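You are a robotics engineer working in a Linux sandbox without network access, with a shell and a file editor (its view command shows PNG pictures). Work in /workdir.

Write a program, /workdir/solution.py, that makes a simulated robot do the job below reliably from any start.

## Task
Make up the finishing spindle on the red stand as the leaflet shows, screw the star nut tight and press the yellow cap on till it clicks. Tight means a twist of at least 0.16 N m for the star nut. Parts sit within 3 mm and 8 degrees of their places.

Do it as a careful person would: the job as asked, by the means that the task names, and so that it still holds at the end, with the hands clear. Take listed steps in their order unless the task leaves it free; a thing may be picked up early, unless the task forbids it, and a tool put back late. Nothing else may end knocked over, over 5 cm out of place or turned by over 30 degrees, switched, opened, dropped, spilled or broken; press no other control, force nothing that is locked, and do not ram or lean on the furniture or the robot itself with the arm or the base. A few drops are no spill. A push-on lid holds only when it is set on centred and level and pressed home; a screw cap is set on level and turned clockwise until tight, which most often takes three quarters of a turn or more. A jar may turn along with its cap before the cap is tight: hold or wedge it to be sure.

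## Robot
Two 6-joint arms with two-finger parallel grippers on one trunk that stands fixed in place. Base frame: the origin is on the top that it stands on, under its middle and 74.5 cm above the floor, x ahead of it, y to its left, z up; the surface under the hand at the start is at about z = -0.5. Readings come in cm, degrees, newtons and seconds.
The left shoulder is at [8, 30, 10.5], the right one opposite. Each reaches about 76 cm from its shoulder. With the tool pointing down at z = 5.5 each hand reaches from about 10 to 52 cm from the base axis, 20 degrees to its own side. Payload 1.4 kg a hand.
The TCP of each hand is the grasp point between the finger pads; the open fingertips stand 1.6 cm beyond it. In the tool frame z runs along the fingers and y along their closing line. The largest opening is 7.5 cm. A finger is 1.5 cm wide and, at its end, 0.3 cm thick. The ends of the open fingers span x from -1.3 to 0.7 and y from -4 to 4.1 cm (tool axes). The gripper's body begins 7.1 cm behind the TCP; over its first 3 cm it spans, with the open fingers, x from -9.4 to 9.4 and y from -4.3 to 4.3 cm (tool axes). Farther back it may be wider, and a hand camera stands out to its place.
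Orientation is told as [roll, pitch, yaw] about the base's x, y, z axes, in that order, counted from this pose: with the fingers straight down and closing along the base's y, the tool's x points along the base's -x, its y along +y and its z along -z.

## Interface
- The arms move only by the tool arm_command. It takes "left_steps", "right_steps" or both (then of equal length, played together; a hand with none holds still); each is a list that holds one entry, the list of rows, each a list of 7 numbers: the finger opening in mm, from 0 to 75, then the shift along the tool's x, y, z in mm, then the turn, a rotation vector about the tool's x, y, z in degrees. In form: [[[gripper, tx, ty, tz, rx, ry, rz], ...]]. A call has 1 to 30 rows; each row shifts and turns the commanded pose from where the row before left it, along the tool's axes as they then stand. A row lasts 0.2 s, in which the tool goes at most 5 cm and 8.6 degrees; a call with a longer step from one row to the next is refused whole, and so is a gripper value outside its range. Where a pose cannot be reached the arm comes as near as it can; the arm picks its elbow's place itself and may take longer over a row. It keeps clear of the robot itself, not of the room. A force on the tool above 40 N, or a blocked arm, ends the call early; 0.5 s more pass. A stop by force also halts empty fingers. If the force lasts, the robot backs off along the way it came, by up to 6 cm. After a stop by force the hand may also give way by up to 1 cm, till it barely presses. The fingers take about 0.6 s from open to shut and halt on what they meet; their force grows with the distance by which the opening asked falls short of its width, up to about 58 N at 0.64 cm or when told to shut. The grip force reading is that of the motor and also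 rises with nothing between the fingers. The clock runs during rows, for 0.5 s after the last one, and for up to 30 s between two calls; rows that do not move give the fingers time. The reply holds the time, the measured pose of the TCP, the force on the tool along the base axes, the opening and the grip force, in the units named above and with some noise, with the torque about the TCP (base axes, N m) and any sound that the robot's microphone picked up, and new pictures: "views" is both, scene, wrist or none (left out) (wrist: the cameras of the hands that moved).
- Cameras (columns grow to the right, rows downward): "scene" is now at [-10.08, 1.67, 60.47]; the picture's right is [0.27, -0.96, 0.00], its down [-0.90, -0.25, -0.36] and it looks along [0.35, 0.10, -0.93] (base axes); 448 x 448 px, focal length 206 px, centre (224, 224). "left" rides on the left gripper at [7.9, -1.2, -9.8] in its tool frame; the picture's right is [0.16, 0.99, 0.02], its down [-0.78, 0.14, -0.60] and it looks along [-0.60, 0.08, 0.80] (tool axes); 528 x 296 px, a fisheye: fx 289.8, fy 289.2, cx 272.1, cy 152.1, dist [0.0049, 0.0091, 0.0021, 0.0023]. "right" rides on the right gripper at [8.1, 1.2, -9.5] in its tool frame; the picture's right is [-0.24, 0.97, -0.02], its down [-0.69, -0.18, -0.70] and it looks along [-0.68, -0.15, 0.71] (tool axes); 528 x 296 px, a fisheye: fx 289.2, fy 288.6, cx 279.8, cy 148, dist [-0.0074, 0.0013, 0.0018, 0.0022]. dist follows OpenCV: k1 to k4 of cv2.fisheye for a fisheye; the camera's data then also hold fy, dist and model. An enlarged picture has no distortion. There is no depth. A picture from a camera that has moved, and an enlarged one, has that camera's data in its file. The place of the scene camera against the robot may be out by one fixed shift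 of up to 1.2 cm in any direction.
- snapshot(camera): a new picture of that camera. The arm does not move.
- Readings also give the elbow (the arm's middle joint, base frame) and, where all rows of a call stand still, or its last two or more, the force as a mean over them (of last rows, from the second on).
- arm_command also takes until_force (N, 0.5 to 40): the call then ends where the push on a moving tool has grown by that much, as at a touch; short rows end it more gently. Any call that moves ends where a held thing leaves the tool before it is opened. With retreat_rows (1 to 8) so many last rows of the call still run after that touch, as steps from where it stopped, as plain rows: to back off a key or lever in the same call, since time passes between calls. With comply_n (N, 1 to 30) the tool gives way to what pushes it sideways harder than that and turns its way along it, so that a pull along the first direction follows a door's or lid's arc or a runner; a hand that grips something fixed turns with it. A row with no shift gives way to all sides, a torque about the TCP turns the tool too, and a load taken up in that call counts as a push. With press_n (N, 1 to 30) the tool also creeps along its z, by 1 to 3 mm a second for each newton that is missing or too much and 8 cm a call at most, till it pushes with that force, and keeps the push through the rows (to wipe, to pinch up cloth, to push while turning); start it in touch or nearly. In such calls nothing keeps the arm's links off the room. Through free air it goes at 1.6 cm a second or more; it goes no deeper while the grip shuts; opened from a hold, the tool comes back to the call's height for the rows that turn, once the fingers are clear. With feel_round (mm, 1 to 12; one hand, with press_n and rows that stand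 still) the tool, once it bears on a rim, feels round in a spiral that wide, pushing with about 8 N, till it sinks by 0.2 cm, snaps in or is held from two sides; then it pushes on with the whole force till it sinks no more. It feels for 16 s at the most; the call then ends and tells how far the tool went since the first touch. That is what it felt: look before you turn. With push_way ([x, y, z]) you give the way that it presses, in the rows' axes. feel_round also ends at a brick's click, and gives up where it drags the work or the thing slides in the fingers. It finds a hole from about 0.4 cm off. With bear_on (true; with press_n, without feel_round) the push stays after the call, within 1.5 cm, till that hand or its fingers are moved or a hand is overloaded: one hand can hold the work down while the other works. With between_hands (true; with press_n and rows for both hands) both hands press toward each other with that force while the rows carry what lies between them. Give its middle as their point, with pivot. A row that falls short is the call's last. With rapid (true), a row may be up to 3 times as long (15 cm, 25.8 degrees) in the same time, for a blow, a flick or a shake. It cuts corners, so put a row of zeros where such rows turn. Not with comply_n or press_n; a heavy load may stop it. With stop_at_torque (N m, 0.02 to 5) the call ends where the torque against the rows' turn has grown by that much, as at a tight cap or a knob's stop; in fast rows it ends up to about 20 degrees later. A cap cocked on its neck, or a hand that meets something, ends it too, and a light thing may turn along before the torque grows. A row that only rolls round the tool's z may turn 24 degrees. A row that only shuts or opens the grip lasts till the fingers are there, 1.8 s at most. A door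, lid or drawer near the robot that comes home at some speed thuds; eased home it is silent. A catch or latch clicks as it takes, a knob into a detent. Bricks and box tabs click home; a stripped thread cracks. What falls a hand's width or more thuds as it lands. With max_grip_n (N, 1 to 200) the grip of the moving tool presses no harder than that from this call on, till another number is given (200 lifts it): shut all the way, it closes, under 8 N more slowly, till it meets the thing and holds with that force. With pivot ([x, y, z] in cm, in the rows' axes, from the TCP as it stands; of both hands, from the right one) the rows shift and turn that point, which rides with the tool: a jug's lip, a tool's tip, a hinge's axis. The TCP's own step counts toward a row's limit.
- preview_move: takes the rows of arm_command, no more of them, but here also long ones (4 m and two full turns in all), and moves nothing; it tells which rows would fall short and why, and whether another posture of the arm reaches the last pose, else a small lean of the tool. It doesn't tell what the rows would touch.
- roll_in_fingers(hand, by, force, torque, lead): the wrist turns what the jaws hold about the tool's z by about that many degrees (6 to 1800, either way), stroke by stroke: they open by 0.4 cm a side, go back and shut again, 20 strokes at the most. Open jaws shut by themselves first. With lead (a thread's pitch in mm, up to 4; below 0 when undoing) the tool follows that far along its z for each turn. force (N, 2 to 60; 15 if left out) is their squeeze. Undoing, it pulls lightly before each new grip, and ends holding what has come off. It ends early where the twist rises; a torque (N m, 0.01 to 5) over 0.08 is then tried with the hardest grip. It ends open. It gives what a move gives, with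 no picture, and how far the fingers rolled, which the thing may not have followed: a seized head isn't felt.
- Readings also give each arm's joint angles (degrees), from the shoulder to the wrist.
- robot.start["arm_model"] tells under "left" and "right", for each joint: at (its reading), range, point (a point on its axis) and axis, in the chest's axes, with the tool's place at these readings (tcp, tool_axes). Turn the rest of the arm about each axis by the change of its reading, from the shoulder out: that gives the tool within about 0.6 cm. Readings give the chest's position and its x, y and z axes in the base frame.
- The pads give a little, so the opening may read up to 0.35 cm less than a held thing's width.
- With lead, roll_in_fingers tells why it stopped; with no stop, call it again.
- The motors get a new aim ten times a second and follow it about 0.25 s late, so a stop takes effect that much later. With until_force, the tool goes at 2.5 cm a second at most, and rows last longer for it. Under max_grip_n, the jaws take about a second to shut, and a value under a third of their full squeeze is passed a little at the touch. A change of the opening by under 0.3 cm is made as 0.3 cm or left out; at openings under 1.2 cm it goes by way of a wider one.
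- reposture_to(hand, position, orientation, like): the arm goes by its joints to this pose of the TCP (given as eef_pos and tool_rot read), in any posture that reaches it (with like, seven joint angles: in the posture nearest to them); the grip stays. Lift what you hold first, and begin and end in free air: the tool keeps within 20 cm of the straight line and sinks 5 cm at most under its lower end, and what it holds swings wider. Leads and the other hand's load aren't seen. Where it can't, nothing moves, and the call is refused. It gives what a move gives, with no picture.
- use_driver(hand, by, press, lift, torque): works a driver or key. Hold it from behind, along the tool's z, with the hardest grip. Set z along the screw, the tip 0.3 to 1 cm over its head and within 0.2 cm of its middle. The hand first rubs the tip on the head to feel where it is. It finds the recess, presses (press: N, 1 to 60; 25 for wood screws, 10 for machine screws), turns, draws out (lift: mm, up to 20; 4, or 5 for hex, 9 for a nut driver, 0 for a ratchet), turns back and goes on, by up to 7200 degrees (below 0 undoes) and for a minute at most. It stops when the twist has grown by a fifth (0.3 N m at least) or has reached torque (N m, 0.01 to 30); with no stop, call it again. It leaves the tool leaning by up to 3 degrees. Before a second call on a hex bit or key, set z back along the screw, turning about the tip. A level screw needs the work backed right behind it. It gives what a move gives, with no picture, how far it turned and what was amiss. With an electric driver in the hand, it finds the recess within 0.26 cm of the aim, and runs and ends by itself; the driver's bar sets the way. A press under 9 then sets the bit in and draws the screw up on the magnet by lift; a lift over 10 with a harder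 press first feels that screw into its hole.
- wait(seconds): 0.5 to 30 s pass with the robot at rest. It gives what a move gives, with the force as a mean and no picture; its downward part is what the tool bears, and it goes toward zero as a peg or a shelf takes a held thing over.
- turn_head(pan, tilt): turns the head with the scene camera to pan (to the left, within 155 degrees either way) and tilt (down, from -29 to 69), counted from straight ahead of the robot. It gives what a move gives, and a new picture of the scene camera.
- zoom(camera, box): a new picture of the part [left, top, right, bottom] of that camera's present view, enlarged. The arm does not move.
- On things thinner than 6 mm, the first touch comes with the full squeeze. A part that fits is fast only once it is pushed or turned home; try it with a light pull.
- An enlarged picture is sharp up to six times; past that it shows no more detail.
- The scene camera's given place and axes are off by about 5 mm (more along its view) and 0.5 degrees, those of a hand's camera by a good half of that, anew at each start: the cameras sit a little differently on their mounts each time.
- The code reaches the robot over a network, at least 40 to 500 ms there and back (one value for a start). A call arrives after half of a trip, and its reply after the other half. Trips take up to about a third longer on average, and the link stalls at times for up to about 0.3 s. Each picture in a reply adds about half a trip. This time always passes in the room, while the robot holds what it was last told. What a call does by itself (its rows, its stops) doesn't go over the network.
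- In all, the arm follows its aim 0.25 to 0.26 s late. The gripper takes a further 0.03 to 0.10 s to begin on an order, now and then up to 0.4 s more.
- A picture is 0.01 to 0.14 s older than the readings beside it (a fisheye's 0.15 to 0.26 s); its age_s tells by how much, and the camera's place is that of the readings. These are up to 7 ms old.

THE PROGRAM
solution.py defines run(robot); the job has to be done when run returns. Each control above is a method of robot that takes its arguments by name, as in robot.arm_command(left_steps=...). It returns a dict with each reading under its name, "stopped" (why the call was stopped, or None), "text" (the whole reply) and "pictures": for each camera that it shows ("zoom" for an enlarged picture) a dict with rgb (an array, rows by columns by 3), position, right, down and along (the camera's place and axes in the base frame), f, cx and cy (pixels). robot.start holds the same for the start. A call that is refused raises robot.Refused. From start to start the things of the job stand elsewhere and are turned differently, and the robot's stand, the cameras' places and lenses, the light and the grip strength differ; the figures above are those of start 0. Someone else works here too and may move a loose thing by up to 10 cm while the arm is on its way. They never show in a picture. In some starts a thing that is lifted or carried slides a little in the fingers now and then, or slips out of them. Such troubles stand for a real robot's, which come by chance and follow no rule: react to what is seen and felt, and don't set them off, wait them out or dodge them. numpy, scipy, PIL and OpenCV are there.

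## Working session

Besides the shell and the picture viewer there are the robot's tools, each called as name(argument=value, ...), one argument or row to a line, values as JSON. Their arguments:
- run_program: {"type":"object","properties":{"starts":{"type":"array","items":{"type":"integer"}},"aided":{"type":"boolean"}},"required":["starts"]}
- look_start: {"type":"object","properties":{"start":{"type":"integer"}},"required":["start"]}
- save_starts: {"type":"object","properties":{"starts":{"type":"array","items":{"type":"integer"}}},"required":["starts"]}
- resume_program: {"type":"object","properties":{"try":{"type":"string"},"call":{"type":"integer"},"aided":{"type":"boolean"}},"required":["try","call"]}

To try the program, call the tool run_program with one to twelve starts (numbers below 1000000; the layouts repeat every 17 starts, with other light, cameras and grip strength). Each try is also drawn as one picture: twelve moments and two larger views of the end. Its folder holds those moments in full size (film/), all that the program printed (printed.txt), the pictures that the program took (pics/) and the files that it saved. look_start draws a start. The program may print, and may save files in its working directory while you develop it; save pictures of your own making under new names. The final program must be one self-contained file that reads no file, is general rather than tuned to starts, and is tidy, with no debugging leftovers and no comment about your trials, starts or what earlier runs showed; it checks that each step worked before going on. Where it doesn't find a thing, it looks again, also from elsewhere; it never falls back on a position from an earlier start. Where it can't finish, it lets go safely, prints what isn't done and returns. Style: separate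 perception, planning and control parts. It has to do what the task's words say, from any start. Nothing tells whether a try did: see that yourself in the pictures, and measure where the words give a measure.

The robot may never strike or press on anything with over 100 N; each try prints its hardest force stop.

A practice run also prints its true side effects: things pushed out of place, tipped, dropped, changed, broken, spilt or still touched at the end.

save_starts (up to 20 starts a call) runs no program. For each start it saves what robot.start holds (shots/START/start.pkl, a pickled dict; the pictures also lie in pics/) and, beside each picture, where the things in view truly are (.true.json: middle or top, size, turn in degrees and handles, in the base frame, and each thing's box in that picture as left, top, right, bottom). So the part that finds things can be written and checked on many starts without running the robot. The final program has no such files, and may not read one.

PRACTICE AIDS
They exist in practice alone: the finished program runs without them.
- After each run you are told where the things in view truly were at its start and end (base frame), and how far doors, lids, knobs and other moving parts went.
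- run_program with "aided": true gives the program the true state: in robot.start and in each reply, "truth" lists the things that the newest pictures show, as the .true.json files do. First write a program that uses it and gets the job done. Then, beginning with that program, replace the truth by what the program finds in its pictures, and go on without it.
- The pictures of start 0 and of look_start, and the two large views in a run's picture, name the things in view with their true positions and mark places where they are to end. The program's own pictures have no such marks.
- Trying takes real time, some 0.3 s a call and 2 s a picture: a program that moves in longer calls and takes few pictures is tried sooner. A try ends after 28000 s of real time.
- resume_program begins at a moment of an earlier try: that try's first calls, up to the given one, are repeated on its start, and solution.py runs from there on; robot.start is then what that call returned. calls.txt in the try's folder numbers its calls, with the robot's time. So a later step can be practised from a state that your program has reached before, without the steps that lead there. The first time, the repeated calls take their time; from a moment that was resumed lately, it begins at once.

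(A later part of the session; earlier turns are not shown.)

run_program(
  starts=[607,608,609,610,611,612,613,614,615,616,617,618],
)

```text
start 607: the program ran to its end; ended at 1294 s after 648 calls; force stops 0; side effects: none; picture: runs/064_start607/film.png
truly, at the start (base frame, cm): spindle flange middle [19.5, -19.1, -0.1], turned 173.0 degrees; scouring drum middle [39.0, -23.0, 1.2], turned -128.0 degrees; short spacer middle [24.8, 10.0, 0.1], turned -64.0 degrees; bristle wheel middle [37.1, 47.1, 1.2], turned 11.0 degrees; long spacer middle [36.1, 3.1, 0.5], turned 84.0 degrees; calico mop middle [43.7, -41.3, 1.2], turned -78.0 degrees; spindle flange middle [26.0, -32.7, -0.1], turned -100.0 degrees; star nut middle [14.7, 21.8, 0.4], turned -40.0 degrees; thread cap middle [31.4, 8.0, 0.4], turned 105.0 degrees; spindle leaflet middle [57.5, -10.1, 11.8], turned -84.0 degrees; burnishing wax tin middle [62.6, -47.7, 2.7], turned -48.0 degrees; sandal footbed middle [33.5, 72.4, 2.6], turned 2.0 degrees
truly, at the end (base frame, cm): scouring drum middle [26.1, -4.0, 4.8], turned -88.0 degrees; bristle wheel middle [26.1, -4.1, 9.6], turned -89.0 degrees; long spacer middle [26.0, -4.0, 12.3], turned 82.0 degrees; calico mop middle [26.1, -4.1, 15.1], turned 32.0 degrees; spindle flange middle [26.1, -4.0, 17.2], turned -19.0 degrees; star nut middle [26.0, -4.1, 18.6], turned 104.0 degrees; thread cap middle [26.0, -4.1, 20.7], turned 86.0 degrees; spindle leaflet middle [57.5, -10.1, 11.8], turned -84.0 degrees
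Setback: the fingers did not close on the flange.
Setback: the star nut is not where it was seen.
The spindle is made up: the star nut is tight and the cap has clicked.

start 608: the program ran to its end; ended at 1197 s after 680 calls; force stops 0; side effects: none; picture: runs/064_start608/film.png
truly, at the start (base frame, cm): spindle flange middle [7.0, 11.5, 0.1], turned 122.0 degrees; scouring drum middle [29.6, -29.6, 1.5], turned -107.0 degrees; short spacer middle [24.2, -5.5, 0.4], turned -162.0 degrees; bristle wheel middle [32.7, 29.1, 1.5], turned -31.0 degrees; long spacer middle [28.5, -3.2, 0.8], turned 60.0 degrees; calico mop middle [5.3, -50.3, 1.5], turned 114.0 degrees; spindle flange middle [26.7, -53.9, 0.1], turned 46.0 degrees; star nut middle [25.4, 7.8, 0.7], turned 49.0 degrees; thread cap middle [7.3, -8.5, 0.7], turned -131.0 degrees; spindle leaflet middle [50.3, -21.7, 12.9], turned -93.0 degrees; sandal footbed middle [23.6, 58.4, 2.4], turned -15.0 degrees; burnishing wax tin middle [53.4, -64.1, 2.8], turned -115.0 degrees; jute platform middle [26.5, 68.8, 1.5], turned -15.0 degrees; parts board middle [27.6, 68.4, 1.3], turned -105.0 degrees; valet box leaflet middle [81.3, -15.5, 12.9], turned 77.0 degrees
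truly, at the end (base frame, cm): spindle flange middle [19.9, -16.6, 18.4], turned 57.0 degrees; scouring drum middle [19.8, -16.6, 5.3], turned -30.0 degrees; bristle wheel middle [19.8, -16.6, 10.3], turned -92.0 degrees; calico mop middle [19.8, -16.6, 16.2], turned -150.0 degrees; star nut middle [19.8, -16.6, 19.9], turned 113.0 degrees; thread cap middle [19.8, -16.6, 22.1], turned -130.0 degrees; spindle leaflet middle [50.3, -21.7, 12.9], turned -93.0 degrees; sandal footbed middle [23.6, 58.4, 2.4], turned -15.0 degrees
The spindle is made up: the star nut is tight and the cap has clicked.

start 609: the program ran to its end; ended at 1198 s after 650 calls; force stops 0; side effects: none; picture: runs/064_start609/film.png
truly, at the start (base frame, cm): spindle flange middle [21.7, 9.5, 0.2], turned -131.0 degrees; scouring drum middle [19.3, -24.8, 1.6], turned -97.0 degrees; short spacer middle [15.1, -4.5, 0.5], turned -149.0 degrees; bristle wheel middle [35.0, 40.1, 1.6], turned -24.0 degrees; long spacer middle [38.9, 4.4, 0.9], turned 116.0 degrees; calico mop middle [26.3, -57.1, 1.6], turned -132.0 degrees; spindle flange middle [35.8, -25.2, 0.2], turned 112.0 degrees; star nut middle [34.6, 24.1, 0.8], turned 128.0 degrees; thread cap middle [12.5, -14.6, 0.8], turned 131.0 degrees; spindle leaflet middle [54.3, -5.2, 13.0], turned -101.0 degrees; burnishing wax tin middle [63.5, -55.0, 3.1], turned -149.0 degrees; sandal footbed middle [36.6, 65.6, 2.8], turned -1.0 degrees
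truly, at the end (base frame, cm): scouring drum middle [25.0, -11.0, 5.1], turned -91.0 degrees; bristle wheel middle [25.1, -11.0, 9.9], turned -91.0 degrees; long spacer middle [25.1, -11.1, 12.7], turned 86.0 degrees; calico mop middle [25.0, -11.0, 15.5], turned -31.0 degrees; spindle flange middle [25.1, -11.0, 17.6], turned 115.0 degrees; star nut middle [25.1, -11.0, 19.0], turned -48.0 degrees; thread cap middle [25.1, -11.0, 21.1], turned 146.0 degrees
Setback: the scouring drum is not where it was seen.
Setback: the right arm did not finish a move: stopped in row 5 (right hand): the held thing left the tool; the commanded pose is now the measured one.
The spindle is made up: the star nut is tight and the cap has clicked.

start 610: the program ran to its end; ended at 1420 s after 793 calls; force stops 0; side effects: none; picture: runs/064_start610/film.png
truly, at the start (base frame, cm): spindle flange middle [32.9, -20.4, -0.4], turned -158.0 degrees; scouring drum middle [18.7, -28.4, 1.1], turned -153.0 degrees; short spacer middle [44.2, -39.9, -0.1], turned 153.0 degrees; bristle wheel middle [25.2, 30.8, 1.1], turned -58.0 degrees; long spacer middle [1.5, 15.8, 0.3], turned -165.0 degrees; calico mop middle [27.5, -52.0, 1.1], turned 90.0 degrees; spindle flange middle [29.2, -13.2, -0.4], turned -9.0 degrees; star nut middle [33.0, 51.9, 0.2], turned -150.0 degrees; thread cap middle [34.2, 22.0, 0.2], turned -20.0 degrees; spindle leaflet middle [51.3, 7.0, 13.3], turned -88.0 degrees; burnishing wax tin middle [66.4, -43.3, 2.1], turned 133.0 degrees
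truly, at the end (base frame, cm): spindle flange middle [25.4, -2.4, 18.2], turned -127.0 degrees; scouring drum middle [25.4, -2.4, 4.8], turned -145.0 degrees; bristle wheel middle [25.4, -2.4, 10.0], turned -144.0 degrees; calico mop middle [25.4, -2.4, 15.9], turned -145.0 degrees; star nut middle [25.4, -2.4, 19.7], turned 39.0 degrees; thread cap middle [25.4, -2.4, 21.9], turned -61.0 degrees; spindle leaflet middle [51.3, 7.0, 13.3], turned -88.0 degrees
Setback: the right arm did not finish a move: stopped in row 5 (right hand): the held thing left the tool; the commanded pose is now the measured one.
Setback: the left arm did not finish a move: stopped in row 8 (left hand): the held thing left the tool; the commanded pose is now the measured one.
Setback: the left arm did not finish a move: stopped in row 8 (left hand): the held thing left the tool; the commanded pose is now the measured one.
Setback: the short spacer is not where it was seen.
The spindle is made up: the star nut is tight and the cap has clicked.

start 611: the program ran to its end; ended at 1161 s after 632 calls; force stops 0; side effects: none; picture: runs/064_start611/film.png
truly, at the start (base frame, cm): spindle flange middle [39.6, 0.8, -0.6], turned 58.0 degrees; scouring drum middle [26.2, -45.8, 0.8], turned -46.0 degrees; short spacer middle [37.7, -18.4, -0.3], turned -103.0 degrees; bristle wheel middle [33.5, 29.6, 0.8], turned 63.0 degrees; long spacer middle [18.1, -43.0, 0.0], turned 107.0 degrees; calico mop middle [21.1, -64.8, 0.8], turned -82.0 degrees; spindle flange middle [28.6, -5.8, -0.6], turned -130.0 degrees; star nut middle [45.1, 5.5, -0.1], turned 101.0 degrees; thread cap middle [20.7, 2.9, -0.1], turned -178.0 degrees; spindle leaflet middle [58.9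, -20.4, 12.0], turned -83.0 degrees; sandal footbed middle [40.0, 51.8, 1.8], turned 21.0 degrees; jute platform middle [36.2, 62.0, 0.9], turned 21.0 degrees; parts board middle [37.3, 62.4, 0.7], turned -69.0 degrees
truly, at the end (base frame, cm): spindle flange middle [27.6, -19.5, 2.2], turned 57.0 degrees; scouring drum middle [27.6, -19.5, 4.3], turned 31.0 degrees; bristle wheel middle [27.6, -19.5, 9.1], turned 32.0 degrees; calico mop middle [27.6, -19.5, 14.7], turned -28.0 degrees; spindle flange middle [27.6, -19.6, 16.8], turned -124.0 degrees; star nut middle [27.6, -19.5, 18.2], turned -180.0 degrees; thread cap middle [27.6, -19.5, 20.3], turned 139.0 degrees; sandal footbed middle [40.0, 51.8, 1.8], turned 21.0 degrees; spindle leaflet middle [58.9, -20.4, 12.0], turned -83.0 degrees; jute platform middle [36.2, 62.0, 0.9], turned 21.0 degrees
Setback: the flange is not where it was seen.
The spindle is made up: the star nut is tight and the cap has clicked.

start 612: the program ran to its end; ended at 1076 s after 638 calls; force stops 0; side effects: none; picture: runs/064_start612/film.png
truly, at the start (base frame, cm): spindle flange middle [44.7, 37.1, -0.1], turned 48.0 degrees; scouring drum middle [-1.9, 17.0, 1.3], turned 95.0 degrees; short spacer middle [8.1, 14.9, 0.2], turned -50.0 degrees; bristle wheel middle [69.5, 25.7, 1.3], turned -54.0 degrees; long spacer middle [29.1, 31.2, 0.6], turned 152.0 degrees; calico mop middle [-12.7, -1.2, 1.3], turned -101.0 degrees; spindle flange middle [41.5, 2.8, -0.1], turned -140.0 degrees; star nut middle [32.1, 2.6, 0.5], turned -118.0 degrees; thread cap middle [21.7, 3.6, 0.5], turned -61.0 degrees; spindle leaflet middle [40.5, -13.8, 13.4], turned -170.0 degrees; valet box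 leaflet middle [37.9, -49.1, 13.4], turned 16.0 degrees
truly, at the end (base frame, cm): spindle flange middle [30.8, 14.0, 2.7], turned 53.0 degrees; scouring drum middle [30.8, 14.1, 4.9], turned -115.0 degrees; bristle wheel middle [30.8, 14.0, 9.8], turned -55.0 degrees; long spacer middle [30.8, 14.0, 12.6], turned 96.0 degrees; calico mop middle [30.8, 14.0, 15.5], turned -55.0 degrees; spindle flange middle [30.8, 14.0, 17.6], turned -177.0 degrees; star nut middle [30.8, 14.0, 19.0], turned -62.0 degrees; thread cap middle [30.8, 14.0, 21.2], turned -34.0 degrees; spindle leaflet middle [40.5, -13.8, 13.4], turned -170.0 degrees; valet box leaflet middle [37.9, -49.1, 13.4], turned 16.0 degrees
The spindle is made up: the star nut is tight and the cap has clicked.

start 613: the program ran to its end; ended at 1289 s after 872 calls; force stops 0; side effects: none; picture: runs/064_start613/film.png
truly, at the start (base frame, cm): spindle flange middle [47.2, 22.3, 0.1], turned -164.0 degrees; scouring drum middle [19.5, -25.4, 1.6], turned 175.0 degrees; short spacer middle [15.3, 22.3, 0.4], turned 17.0 degrees; bristle wheel middle [25.7, -49.4, 1.6], turned -74.0 degrees; long spacer middle [11.5, -8.4, 0.8], turned 55.0 degrees; calico mop middle [18.9, 37.1, 1.6], turned -89.0 degrees; spindle flange middle [33.1, -21.9, 0.1], turned 42.0 degrees; star nut middle [36.5, 20.0, 0.7], turned 122.0 degrees; thread cap middle [28.6, 11.3, 0.7], turned -34.0 degrees; spindle leaflet middle [57.5, -5.9, 13.0], turned -86.0 degrees; burnishing wax tin middle [59.6, -53.8, 2.7], turned -147.0 degrees; sandal footbed middle [43.0, 70.5, 2.8], turned -6.0 degrees
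truly, at the end (base frame, cm): spindle flange middle [33.4, -3.0, 0.9], turned 88.0 degrees; scouring drum middle [25.5, -4.4, 5.3], turned -156.0 degrees; bristle wheel middle [25.5, -4.4, 10.4], turned 25.0 degrees; calico mop middle [25.5, -4.5, 16.2], turned 144.0 degrees; star nut middle [36.5, 20.0, 0.7], turned 122.0 degrees; thread cap middle [28.6, 11.3, 0.7], turned -34.0 degrees
Setback: the left arm did not finish a move: stopped in row 17 (left hand): the held thing left the tool; the commanded pose is now the measured one.
Setback: the flange is nowhere to be seen.
Setback: the flange is nowhere to be seen.
Setback: the flange is nowhere to be seen.
Setback: the flange is nowhere to be seen.
Setback: the flange is nowhere to be seen.
Setback: the flange is nowhere to be seen.
The spindle is not made up: the flange could not be put on; still to be fitted: flange, star nut, thread cap.

start 614: the program ran to its end; ended at 1296 s after 745 calls; force stops 0; side effects: none; picture: runs/064_start614/film.png
truly, at the start (base frame, cm): spindle flange middle [26.8, -0.7, 0.0], turned -159.0 degrees; scouring drum middle [15.8, -49.9, 1.5], turned 103.0 degrees; short spacer middle [25.2, -38.6, 0.3], turned -122.0 degrees; bristle wheel middle [36.8, -52.1, 1.5], turned 141.0 degrees; long spacer middle [20.0, 14.1, 0.7], turned -60.0 degrees; calico mop middle [39.0, 19.8, 1.5], turned -144.0 degrees; spindle flange middle [21.3, -9.6, 0.0], turned 117.0 degrees; star nut middle [40.0, -12.3, 0.6], turned 67.0 degrees; thread cap middle [12.3, -1.1, 0.6], turned 93.0 degrees; spindle leaflet middle [57.8, -10.8, 12.0], turned -76.0 degrees; sandal footbed middle [30.7, 55.2, 2.4], turned 5.0 degrees; jute platform middle [29.7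, 66.2, 1.5], turned 5.0 degrees; parts board middle [30.9, 66.3, 1.3], turned -85.0 degrees; sole cement tin middle [77.8, 40.7, 4.8], turned 152.0 degrees
truly, at the end (base frame, cm): spindle flange middle [25.6, -20.5, 18.7], turned -171.0 degrees; scouring drum middle [25.6, -20.5, 5.3], turned -146.0 degrees; bristle wheel middle [25.6, -20.5, 10.4], turned 154.0 degrees; calico mop middle [25.5, -20.5, 16.4], turned 154.0 degrees; star nut middle [25.5, -20.5, 20.1], turned 128.0 degrees; thread cap middle [25.5, -20.5, 22.4], turned 30.0 degrees; sandal footbed middle [30.7, 55.2, 2.4], turned 5.0 degrees; spindle leaflet middle [57.8, -10.8, 12.0], turned -76.0 degrees
Setback: the right arm did not finish a move: stopped in row 7 (right hand): the held thing left the tool; the commanded pose is now the measured one.
Setback: the bristle wheel is not where it was seen.
Setback: the right arm did not finish a move: stopped in row 7 (right hand): the held thing left the tool; the commanded pose is now the measured one.
Setback: the right arm did not finish a move: stopped in row 8 (right hand): the held thing left the tool; the commanded pose is now the measured one.
Setback: the right arm did not finish a move: stopped in row 7 (right hand): the held thing left the tool; the commanded pose is now the measured one.
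The spindle is made up: the star nut is tight and the cap has clicked.

start 615: the program ran to its end; ended at 1155 s after 639 calls; force stops 0; side effects: none; picture: runs/064_start615/film.png
truly, at the start (base frame, cm): spindle flange middle [14.4, 11.5, -0.3], turned -82.0 degrees; scouring drum middle [14.7, -7.6, 1.1], turned -62.0 degrees; short spacer middle [37.2, 21.5, -0.1], turned -72.0 degrees; bristle wheel middle [14.1, 54.7, 1.1], turned -75.0 degrees; long spacer middle [25.3, 27.2, 0.3], turned -38.0 degrees; calico mop middle [29.7, -31.8, 1.1], turned -121.0 degrees; spindle flange middle [31.2, -8.8, -0.3], turned -137.0 degrees; star nut middle [32.8, -0.8, 0.2], turned 54.0 degrees; thread cap middle [31.5, 38.3, 0.2], turned 164.0 degrees; spindle leaflet middle [58.4, 19.2, 12.5], turned -93.0 degrees; burnishing wax tin middle [55.2, -39.5, 2.2], turned -132.0 degrees; oddments tray middle [13.5, -62.0, 0.4], turned -129.0 degrees
truly, at the end (base frame, cm): spindle flange middle [26.6, 11.8, 17.4], turned -114.0 degrees; scouring drum middle [26.6, 11.9, 4.7], turned -156.0 degrees; short spacer middle [26.6, 11.9, 7.1], turned -97.0 degrees; bristle wheel middle [26.6, 11.9, 9.6], turned -157.0 degrees; long spacer middle [26.6, 11.9, 12.4], turned -110.0 degrees; calico mop middle [26.6, 11.8, 15.2], turned -36.0 degrees; spindle flange middle [26.6, 11.8, 2.5], turned -100.0 degrees; star nut middle [26.6, 11.9, 18.8], turned 126.0 degrees; thread cap middle [26.6, 11.9, 21.0], turned 103.0 degrees; spindle leaflet middle [58.4, 19.2, 12.5], turned -93.0 degrees; burnishing wax tin middle [55.2, -39.5, 2.2], turned -132.0 degrees
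Setback: the scouring drum is not where it was seen.
The spindle is made up: the star nut is tight and the cap has clicked.

start 616: the program ran to its end; ended at 1086 s after 671 calls; force stops 0; side effects: none; picture: runs/064_start616/film.png
truly, at the start (base frame, cm): spindle flange middle [38.4, -10.2, 0.3], turned -120.0 degrees; scouring drum middle [36.6, -48.5, 1.8], turned -94.0 degrees; short spacer middle [12.4, -50.5, 0.6], turned 146.0 degrees; bristle wheel middle [27.9, 17.7, 1.8], turned 1.0 degrees; long spacer middle [36.4, -17.9, 1.0], turned 82.0 degrees; calico mop middle [16.8, -62.5, 1.8], turned 35.0 degrees; spindle flange middle [35.8, -34.6, 0.3], turned -179.0 degrees; star nut middle [15.2, 7.6, 0.9], turned -66.0 degrees; thread cap middle [27.2, -1.5, 0.9], turned -46.0 degrees; spindle leaflet middle [56.1, -16.3, 14.2], turned -91.0 degrees; sandal footbed middle [39.2, 56.0, 2.8], turned -2.0 degrees; jute platform middle [39.7, 67.8, 1.9], turned -2.0 degrees; parts board middle [40.9, 67.7, 1.7], turned -92.0 degrees; burnishing wax tin middle [65.2, -63.1, 2.7], turned -122.0 degrees
truly, at the end (base frame, cm): spindle flange middle [26.1, -20.2, 18.6], turned -127.0 degrees; scouring drum middle [26.1, -20.2, 5.5], turned -32.0 degrees; bristle wheel middle [26.0, -20.3, 10.5], turned -92.0 degrees; calico mop middle [26.0, -20.2, 16.4], turned 90.0 degrees; star nut middle [26.0, -20.2, 20.1], turned -96.0 degrees; thread cap middle [26.0, -20.2, 22.3], turned -52.0 degrees; spindle leaflet middle [56.1, -16.3, 14.2], turned -91.0 degrees; sandal footbed middle [39.2, 56.0, 2.8], turned -2.0 degrees
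Setback: the right arm did not finish a move: stopped in row 8 (right hand): the held thing left the tool; the commanded pose is now the measured one.
Setback: the flange is not where it was seen.
The spindle is made up: the star nut is tight and the cap has clicked.

start 617: the program ran to its end; ended at 1119 s after 593 calls; force stops 0; side effects: none; picture: runs/064_start617/film.png
truly, at the start (base frame, cm): spindle flange middle [29.4, 16.0, -0.3], turned -117.0 degrees; scouring drum middle [16.6, -18.2, 1.1], turned 147.0 degrees; short spacer middle [38.3, 3.2, 0.0], turned 30.0 degrees; bristle wheel middle [38.9, -48.4, 1.1], turned -119.0 degrees; long spacer middle [30.5, -27.1, 0.4], turned -43.0 degrees; calico mop middle [29.1, 32.1, 1.1], turned -6.0 degrees; spindle flange middle [9.8, -9.1, -0.3], turned 32.0 degrees; star nut middle [41.6, -21.3, 0.3], turned 107.0 degrees; thread cap middle [8.2, 9.8, 0.3], turned -66.0 degrees; spindle leaflet middle [58.4, 0.0, 11.6], turned -94.0 degrees; sandal footbed middle [30.8, 65.5, 2.4], turned 4.0 degrees; sole cement tin middle [76.2, 54.4, 4.5], turned 73.0 degrees
truly, at the end (base frame, cm): spindle flange middle [26.7, -11.6, 2.5], turned -152.0 degrees; scouring drum middle [26.8, -11.6, 4.6], turned 154.0 degrees; short spacer middle [26.8, -11.7, 7.0], turned 7.0 degrees; bristle wheel middle [26.7, -11.6, 9.5], turned -26.0 degrees; calico mop middle [26.8, -11.6, 15.0], turned -86.0 degrees; spindle flange middle [26.8, -11.7, 17.2], turned -30.0 degrees; star nut middle [26.7, -11.6, 18.5], turned -37.0 degrees; thread cap middle [26.7, -11.6, 20.7], turned -119.0 degrees
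The spindle is made up: the star nut is tight and the cap has clicked.

start 618: the program ran to its end; ended at 1157 s after 671 calls; force stops 0; side effects: none; picture: runs/064_start618/film.png
truly, at the start (base frame, cm): spindle flange middle [21.7, -0.1, -0.4], turned 127.0 degrees; scouring drum middle [11.0, 15.1, 1.1], turned -63.0 degrees; short spacer middle [32.7, 30.9, -0.1], turned -92.0 degrees; bristle wheel middle [43.6, -54.9, 1.1], turned 56.0 degrees; long spacer middle [30.1, 12.2, 0.3], turned 30.0 degrees; calico mop middle [48.4, -33.1, 1.1], turned 177.0 degrees; spindle flange middle [37.7, -13.8, -0.4], turned 129.0 degrees; star nut middle [29.7, 21.7, 0.2], turned 102.0 degrees; thread cap middle [42.6, -19.9, 0.2], turned -67.0 degrees; spindle leaflet middle [56.1, -4.6, 11.5], turned -91.0 degrees; sandal footbed middle [21.0, 62.7, 2.0], turned -16.0 degrees; burnishing wax tin middle [68.2, -61.1, 2.0], turned -153.0 degrees
truly, at the end (base frame, cm): scouring drum middle [24.6, -11.6, 4.9], turned -85.0 degrees; short spacer middle [24.6, -11.6, 7.5], turned -171.0 degrees; bristle wheel middle [24.6, -11.6, 10.0], turned 155.0 degrees; long spacer middle [24.6, -11.6, 13.0], turned 11.0 degrees; calico mop middle [24.6, -11.5, 16.0], turned -85.0 degrees; spindle flange middle [24.5, -11.5, 18.3], turned 160.0 degrees; star nut middle [24.6, -11.6, 19.7], turned -175.0 degrees; thread cap middle [24.6, -11.6, 22.0], turned -36.0 degrees; sandal footbed middle [21.0, 62.7, 2.0], turned -16.0 degrees
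The spindle is made up: the star nut is tight and the cap has clicked.
```

```bash
cd /workdir && ls runs/064_start613 && ls runs/064_start613/pics | wc -l && cat runs/064_start613/printed.txt | head -40 && tail -5 runs/064_start613/calls.txt | cut -c1-200 && cmp solution.py dev/final_v4.txt && echo same
```

```text
calls.txt
film
film.png
pics
printed.txt
solution.py
882
Setback: the left arm did not finish a move: stopped in row 17 (left hand): the held thing left the tool; the commanded pose is now the measured one.
Setback: the flange is nowhere to be seen.
Setback: the flange is nowhere to be seen.
Setback: the flange is nowhere to be seen.
Setback: the flange is nowhere to be seen.
Setback: the flange is nowhere to be seen.
Setback: the flange is nowhere to be seen.
The spindle is not made up: the flange could not be put on; still to be fitted: flange, star nut, thread cap.
868 1279.1 s reposture_to
869 1285.8 s arm_command
870 1286.6 s arm_command
871 1288.8 s turn_head
872 1288.9 s zoom
same
```

View /workdir/runs/064_start613/film.png

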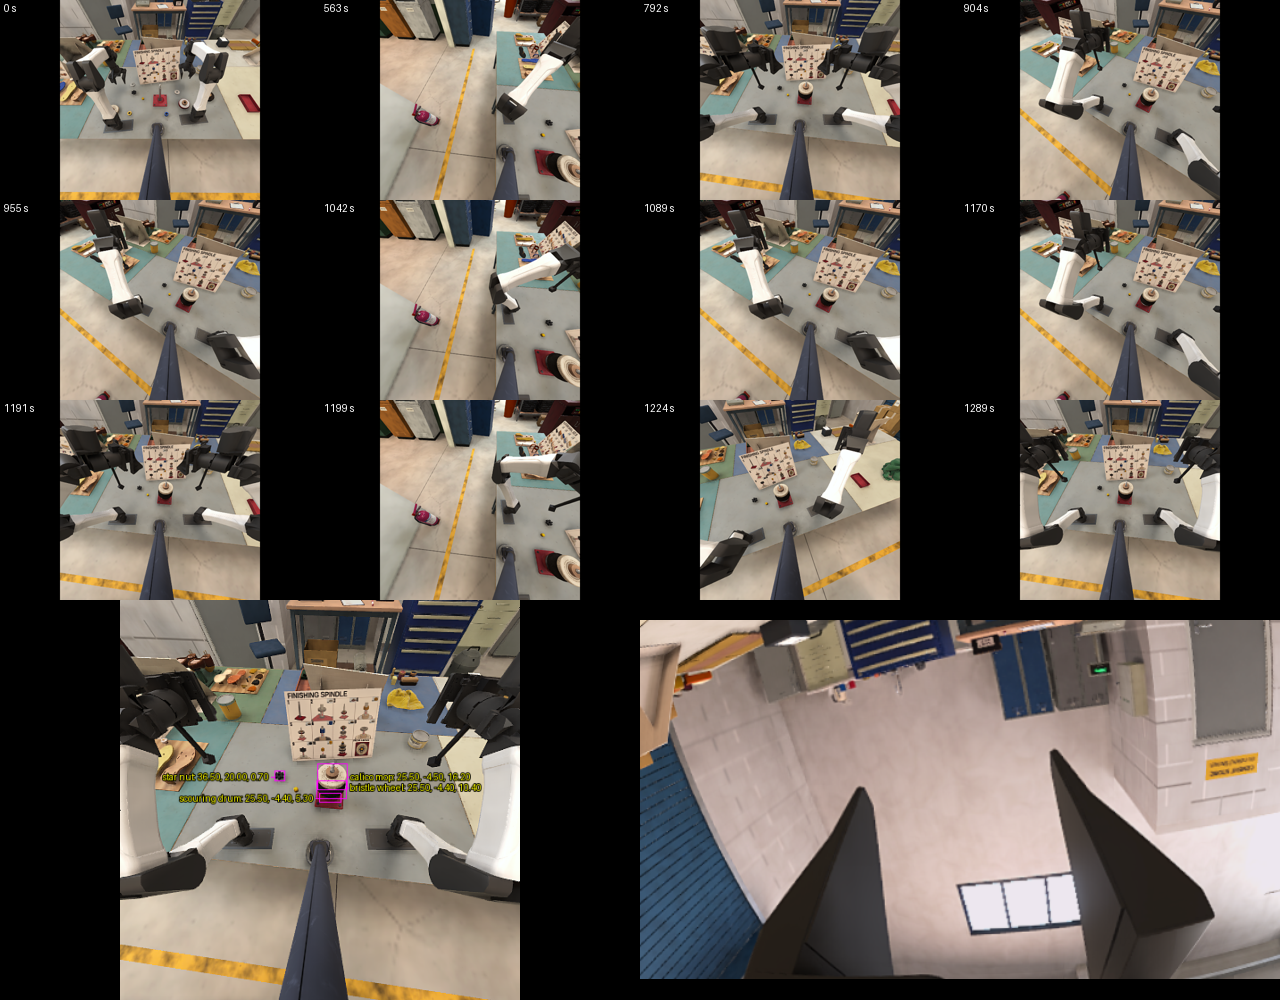

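```bash
cd /workdir && ls runs/064_start613/pics | tail -150 | grep -v json | tr '\n' ' '; echo; grep -n "def scan_by_hand" -A60 dev/j_job.py | head -150
```

```text
790_zoom.png 791_scene.png 792_zoom.png 793_scene.png 794_zoom.png 795_scene.png 796_zoom.png 797_zoom.png 798_scene.png 799_zoom.png 800_zoom.png 804_zoom.png 810_zoom.png 816_zoom.png 822_zoom.png 825_scene.png 826_zoom.png 827_zoom.png 831_zoom.png 834_zoom.png 835_zoom.png 836_zoom.png 837_zoom.png 838_zoom.png 839_zoom.png 840_scene.png 841_zoom.png 842_scene.png 843_zoom.png 844_scene.png 845_zoom.png 846_zoom.png 847_scene.png 848_zoom.png 849_zoom.png 854_scene.png 855_zoom.png 856_zoom.png 857_zoom.png 858_zoom.png 859_zoom.png 860_zoom.png 861_scene.png 862_zoom.png 863_scene.png 864_zoom.png 865_scene.png 866_zoom.png 867_zoom.png 868_scene.png 869_zoom.png 870_zoom.png 875_scene.png 876_zoom.png 877_zoom.png 878_zoom.png 879_zoom.png 880_zoom.png 881_zoom.png 882_scene.png 883_zoom.png 884_scene.png 885_zoom.png 886_scene.png 887_zoom.png 888_zoom.png 889_scene.png 890_zoom.png 891_zoom.png 895_zoom.png 901_zoom.png 907_zoom.png 913_zoom.png 917_scene.png 918_zoom.png 
82:    def scan_by_hand(self, kinds, place):
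83-        for fitter in sorted(self.fitters, key=lambda fitter: np.linalg.norm(place - fitter.arm.kin.base)):
84-            if self.missing(kinds):
85-                with suppress(Trouble):
86-                    view = fitter.look_down_on(place)
87-                    grey = colour_at(view, grid(place, 15, 2))
88-                    spotted = spot_parts(view, self.missing(kinds), grid(place, 5, 6), self.world.scale, grey)
89-                    self.adopt(spotted, kinds, lambda score, part: score > self.SURE)
90-                fitter.park()
91-
92-    def search(self, kinds):
93-        """Look over the bench for those of these parts whose places are not known, past the arms on either side."""
94-        for swing, (pan, tiles) in itertools.product((0, -50, 35), self.TILES.items()):
95-            with suppress(Trouble):
96-                self.scan(kinds, tiles, swing, pan)
97-
98-    def locate(self, kind):
99-        """The loose parts of a kind, seen afresh. One that is gone is looked for from more and more sides."""
100-        world = self.world
101-        self.clear_view()
102-        eye = self.head.face(0).pose.p
103-        for part in world.parts(kind):
104-            hidden = any(world.hides(point, eye) for point in part.pose.p + lifted(polygon(kind.radius, 6), 0))
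105-            if part.lookout and not hidden and self.close_up(part) < self.SURE:
106-                world.forget(part)
107-        if world.last_place is not None:
108-            self.scan([kind], [world.last_place[:2]])
109-            self.scan_by_hand([kind], world.last_place)
110-        self.search([kind])
111-        for place in [world.stand.p + 15 * heading(bearing(world.stand.p - eye)), (14, 46), (14, -46)]:
112-            self.scan_by_hand([kind], np.append(place[:2], world.table))
113-        self.clear_view()
114-        if self.missing([kind]):
115-            raise Trouble(f"the {kind.name} is nowhere to be seen")
116-        return world.parts(kind)
117-
118-    def pose_on_spindle(self, kind):
119-        """How the next part sits on the spindle, or None. What a flange rests on looks rather like a flange."""
120-        world = self.world
121-        self.clear_view()
122-        view = self.head.look([world.seat, world.tip], kind.radius + 1.5)
123-        found = sight_on_spindle(view, kind, world, self.grey)
124-        if likeness(view, kind, found, self.grey) > (0.48 if kind is FLANGE else 0.28):
125-            return Pose(np.append(world.seat[:2], found.pose.p[2]), found.pose.R)
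126-        return None
127-
128-
129-class Job:
130-    ATTEMPTS = 6
131-    RELAY = 12
132-
133-    def __init__(self, robot):
134-        link = Link(robot)
135-        self.surveyor = Surveyor(Head(link))
136-        self.world = world = self.surveyor.world
137-        arms = [Arm(link, hand, self.surveyor.calibration) for hand in HANDS]
138-        self.fitters = self.surveyor.fitters = [Fitter(arm, other, world) for arm, other in (arms, arms[::-1])
139-                                                if not world.behind_leaflet(arm.pose.p, world.tip)]
140-        self.order = self.surveyor.take_stock()
141-
142-    def best_pick(self, parts, to_mount):
```

```bash
cd /workdir && wc -l dev/[a-j]_*.py && sed -n 1,140p dev/j_job.py
```

```text
   241 dev/a_geometry.py
   250 dev/b_fitting.py
   149 dev/c_shapes.py
    16 dev/d_arm.py
    16 dev/d_body.py
    17 dev/d_body2.py
     9 dev/d_body3.py
    26 dev/d_body4.py
    35 dev/d_body5.py
    35 dev/d_body6.py
    35 dev/d_body7.py
    21 dev/d_cal.py
    19 dev/d_cov.py
    39 dev/d_dims.py
    28 dev/d_dims2.py
    91 dev/d_dry.py
    16 dev/d_dry2.py
    14 dev/d_emp.py
    29 dev/d_err.py
    42 dev/d_finger.py
    14 dev/d_hand.py
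    13 dev/d_job.py
     4 dev/d_lay.py
    15 dev/d_m.py
    17 dev/d_n1.py
     9 dev/d_n2.py
    15 dev/d_o1.py
    29 dev/d_o2.py
    24 dev/d_p1.py
    10 dev/d_p2.py
    12 dev/d_p3.py
     5 dev/d_p4.py
     7 dev/d_p5.py
     6 dev/d_p6.py
    13 dev/d_p7.py
    17 dev/d_r.py
    17 dev/d_s1.py
    25 dev/d_s2.py
    25 dev/d_s3.py
    16 dev/d_sights.py
    40 dev/d_stand.py
    13 dev/d_t1.py
    20 dev/d_t10.py
     9 dev/d_t11.py
    11 dev/d_t12.py
    15 dev/d_t13.py
     7 dev/d_t14.py
     6 dev/d_t15.py
     9 dev/d_t2.py
    11 dev/d_t3.py
    18 dev/d_t4.py
    11 dev/d_t5.py
    10 dev/d_t6.py
    12 dev/d_t7.py
     7 dev/d_t8.py
    21 dev/d_t9.py
    34 dev/d_tip.py
    12 dev/d_u1.py
     9 dev/d_u2.py
    34 dev/d_u3.py
    21 dev/d_u4.py
    33 dev/d_util.py
   157 dev/e_world.py
    39 dev/f_sight.py
   196 dev/f_survey.py
   351 dev/g_planning.py
   231 dev/h_control.py
   364 dev/i_job.py
   276 dev/j_job.py
  3398 total


class Surveyor:
    """Finds things with the scene camera, and keeps the world up to date."""

    TILES = {0: [(47, 0), (7, 0), (47, 42), (47, -42), (12, 44), (12, -44)], 25: [(28, 62)], -25: [(28, -62)],
             90: [(-3, 0), (5, 46)], -90: [(-3, 0), (5, -46)]}
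    SURE = 0.52

    def __init__(self, head):
        self.head, self.fitters, self.grey = head, [], None
        stand = self.find_stand()
        self.world = World(stand.pose.upright(), stand.scale)
        self.calibration = Calibration(self.world, head.whole.pose.p)
        self.find_leaflet()

    def find_stand(self):
        for pan in (0, 45, -45):
            for place in red_patches(self.head.face(pan))[:3]:
                found = sight_stand(self.head.look([place + 9 * UP], 14, pan), place)
                if found.support > 0.45:
                    return found
        raise Trouble("the red stand is not to be seen")

    def find_leaflet(self):
        """Locate the leaflet; returns a view of the whole page."""
        for pan in (0, 45, -45):
            guesses = leaflet_guesses(self.head.face(pan), self.world.stand.p)
            found = sight_leaflet(self.head.look(page_corners(guesses[0]), 4, pan), guesses)
            if found.support > 0.4:
                view = self.head.look(page_corners(found), 1, pan)
                self.world.leaflet = sight_leaflet(view, [found])
                return view
        raise Trouble("the leaflet is not to be seen")

    def take_stock(self):
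        """With the arms out of the view, sight the stand and the leaflet again; returns the parts in their order."""
        self.clear_view()
        world, stand = self.world, self.find_stand()
        world.stand, world.scale = stand.pose.upright(), stand.scale
        self.calibration.begin(self.head.whole.pose.p)
        self.head.calibration = self.calibration
        self.grey = colour_at(self.head.whole, world.stand.p + lifted(polygon(12, 60), 0))
        return read_leaflet(self.find_leaflet(), world.leaflet)

    def clear_view(self, swing=0):
        for fitter in self.fitters:
            fitter.park(swing)

    def missing(self, kinds):
        return [kind for kind in dict.fromkeys(kinds) if len(self.world.parts(kind)) < kinds.count(kind)]

    def close_up(self, part):
        """Renew how a part lies by an enlarged picture; returns its likeness."""
        world, (swing, pan) = self.world, part.lookout
        self.clear_view(swing)
        view = self.head.look([part.pose.p + UP], part.kind.radius + 3, pan)
        score, seen = sight_loose(view, part.kind.role, np.append(part.pose.p[:2], world.table), world.scale, self.grey)
        if score > self.SURE and not (part.turn_known and np.linalg.norm(seen.pose.p - part.pose.p) < 0.7):
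            part.kind, part.pose, part.askew, part.turn_known = seen.kind, seen.pose, seen.askew, False
        return score

    def adopt(self, spotted, kinds, confirm):
        """Add spotted parts of the missing kinds to the world."""
        world = self.world
        for score, part in distinct(spotted):
            taken = any(map(part.overlaps, world.loose)) or np.linalg.norm(part.pose.p - world.stand.p) < 4
            if part.kind.role in self.missing(kinds) and score > 0.33 and not taken and confirm(score, part):
                world.loose.append(part)

    def scan(self, kinds, tiles, swing=0, pan=0):
        world, spotted = self.world, []
        for x, y in tiles if self.missing(kinds) else ():
            self.clear_view(swing)
            cells = grid(np.array([x, y, world.table]), 5)
            view = self.head.look([cells.mean(0)], 28, pan)
            spotted += [(score, replace(part, lookout=(swing, pan)))
                        for score, part in spot_parts(view, self.missing(kinds), cells, world.scale, self.grey)
                        if not world.hides(part.pose.p, view.pose.p)]
        self.adopt(spotted, kinds, lambda score, part: self.close_up(part) > self.SURE)

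    def scan_by_hand(self, kinds, place):
        for fitter in sorted(self.fitters, key=lambda fitter: np.linalg.norm(place - fitter.arm.kin.base)):
            if self.missing(kinds):
                with suppress(Trouble):
                    view = fitter.look_down_on(place)
                    grey = colour_at(view, grid(place, 15, 2))
                    spotted = spot_parts(view, self.missing(kinds), grid(place, 5, 6), self.world.scale, grey)
                    self.adopt(spotted, kinds, lambda score, part: score > self.SURE)
                fitter.park()

    def search(self, kinds):
        """Look over the bench for those of these parts whose places are not known, past the arms on either side."""
        for swing, (pan, tiles) in itertools.product((0, -50, 35), self.TILES.items()):
            with suppress(Trouble):
                self.scan(kinds, tiles, swing, pan)

    def locate(self, kind):
        """The loose parts of a kind, seen afresh. One that is gone is looked for from more and more sides."""
        world = self.world
        self.clear_view()
        eye = self.head.face(0).pose.p
        for part in world.parts(kind):
            hidden = any(world.hides(point, eye) for point in part.pose.p + lifted(polygon(kind.radius, 6), 0))
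            if part.lookout and not hidden and self.close_up(part) < self.SURE:
                world.forget(part)
        if world.last_place is not None:
            self.scan([kind], [world.last_place[:2]])
            self.scan_by_hand([kind], world.last_place)
        self.search([kind])
        for place in [world.stand.p + 15 * heading(bearing(world.stand.p - eye)), (14, 46), (14, -46)]:
            self.scan_by_hand([kind], np.append(place[:2], world.table))
        self.clear_view()
        if self.missing([kind]):
            raise Trouble(f"the {kind.name} is nowhere to be seen")
        return world.parts(kind)

    def pose_on_spindle(self, kind):
        """How the next part sits on the spindle, or None. What a flange rests on looks rather like a flange."""
        world = self.world
        self.clear_view()
        view = self.head.look([world.seat, world.tip], kind.radius + 1.5)
        found = sight_on_spindle(view, kind, world, self.grey)
        if likeness(view, kind, found, self.grey) > (0.48 if kind is FLANGE else 0.28):
            return Pose(np.append(world.seat[:2], found.pose.p[2]), found.pose.R)
        return None


class Job:
    ATTEMPTS = 6
    RELAY = 12

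    def __init__(self, robot):
        link = Link(robot)
        self.surveyor = Surveyor(Head(link))
        self.world = world = self.surveyor.world
        arms = [Arm(link, hand, self.surveyor.calibration) for hand in HANDS]
        self.fitters = self.surveyor.fitters = [Fitter(arm, other, world) for arm, other in (arms, arms[::-1])
                                                if not world.behind_leaflet(arm.pose.p, world.tip)]
        self.order = self.surveyor.take_stock()
```

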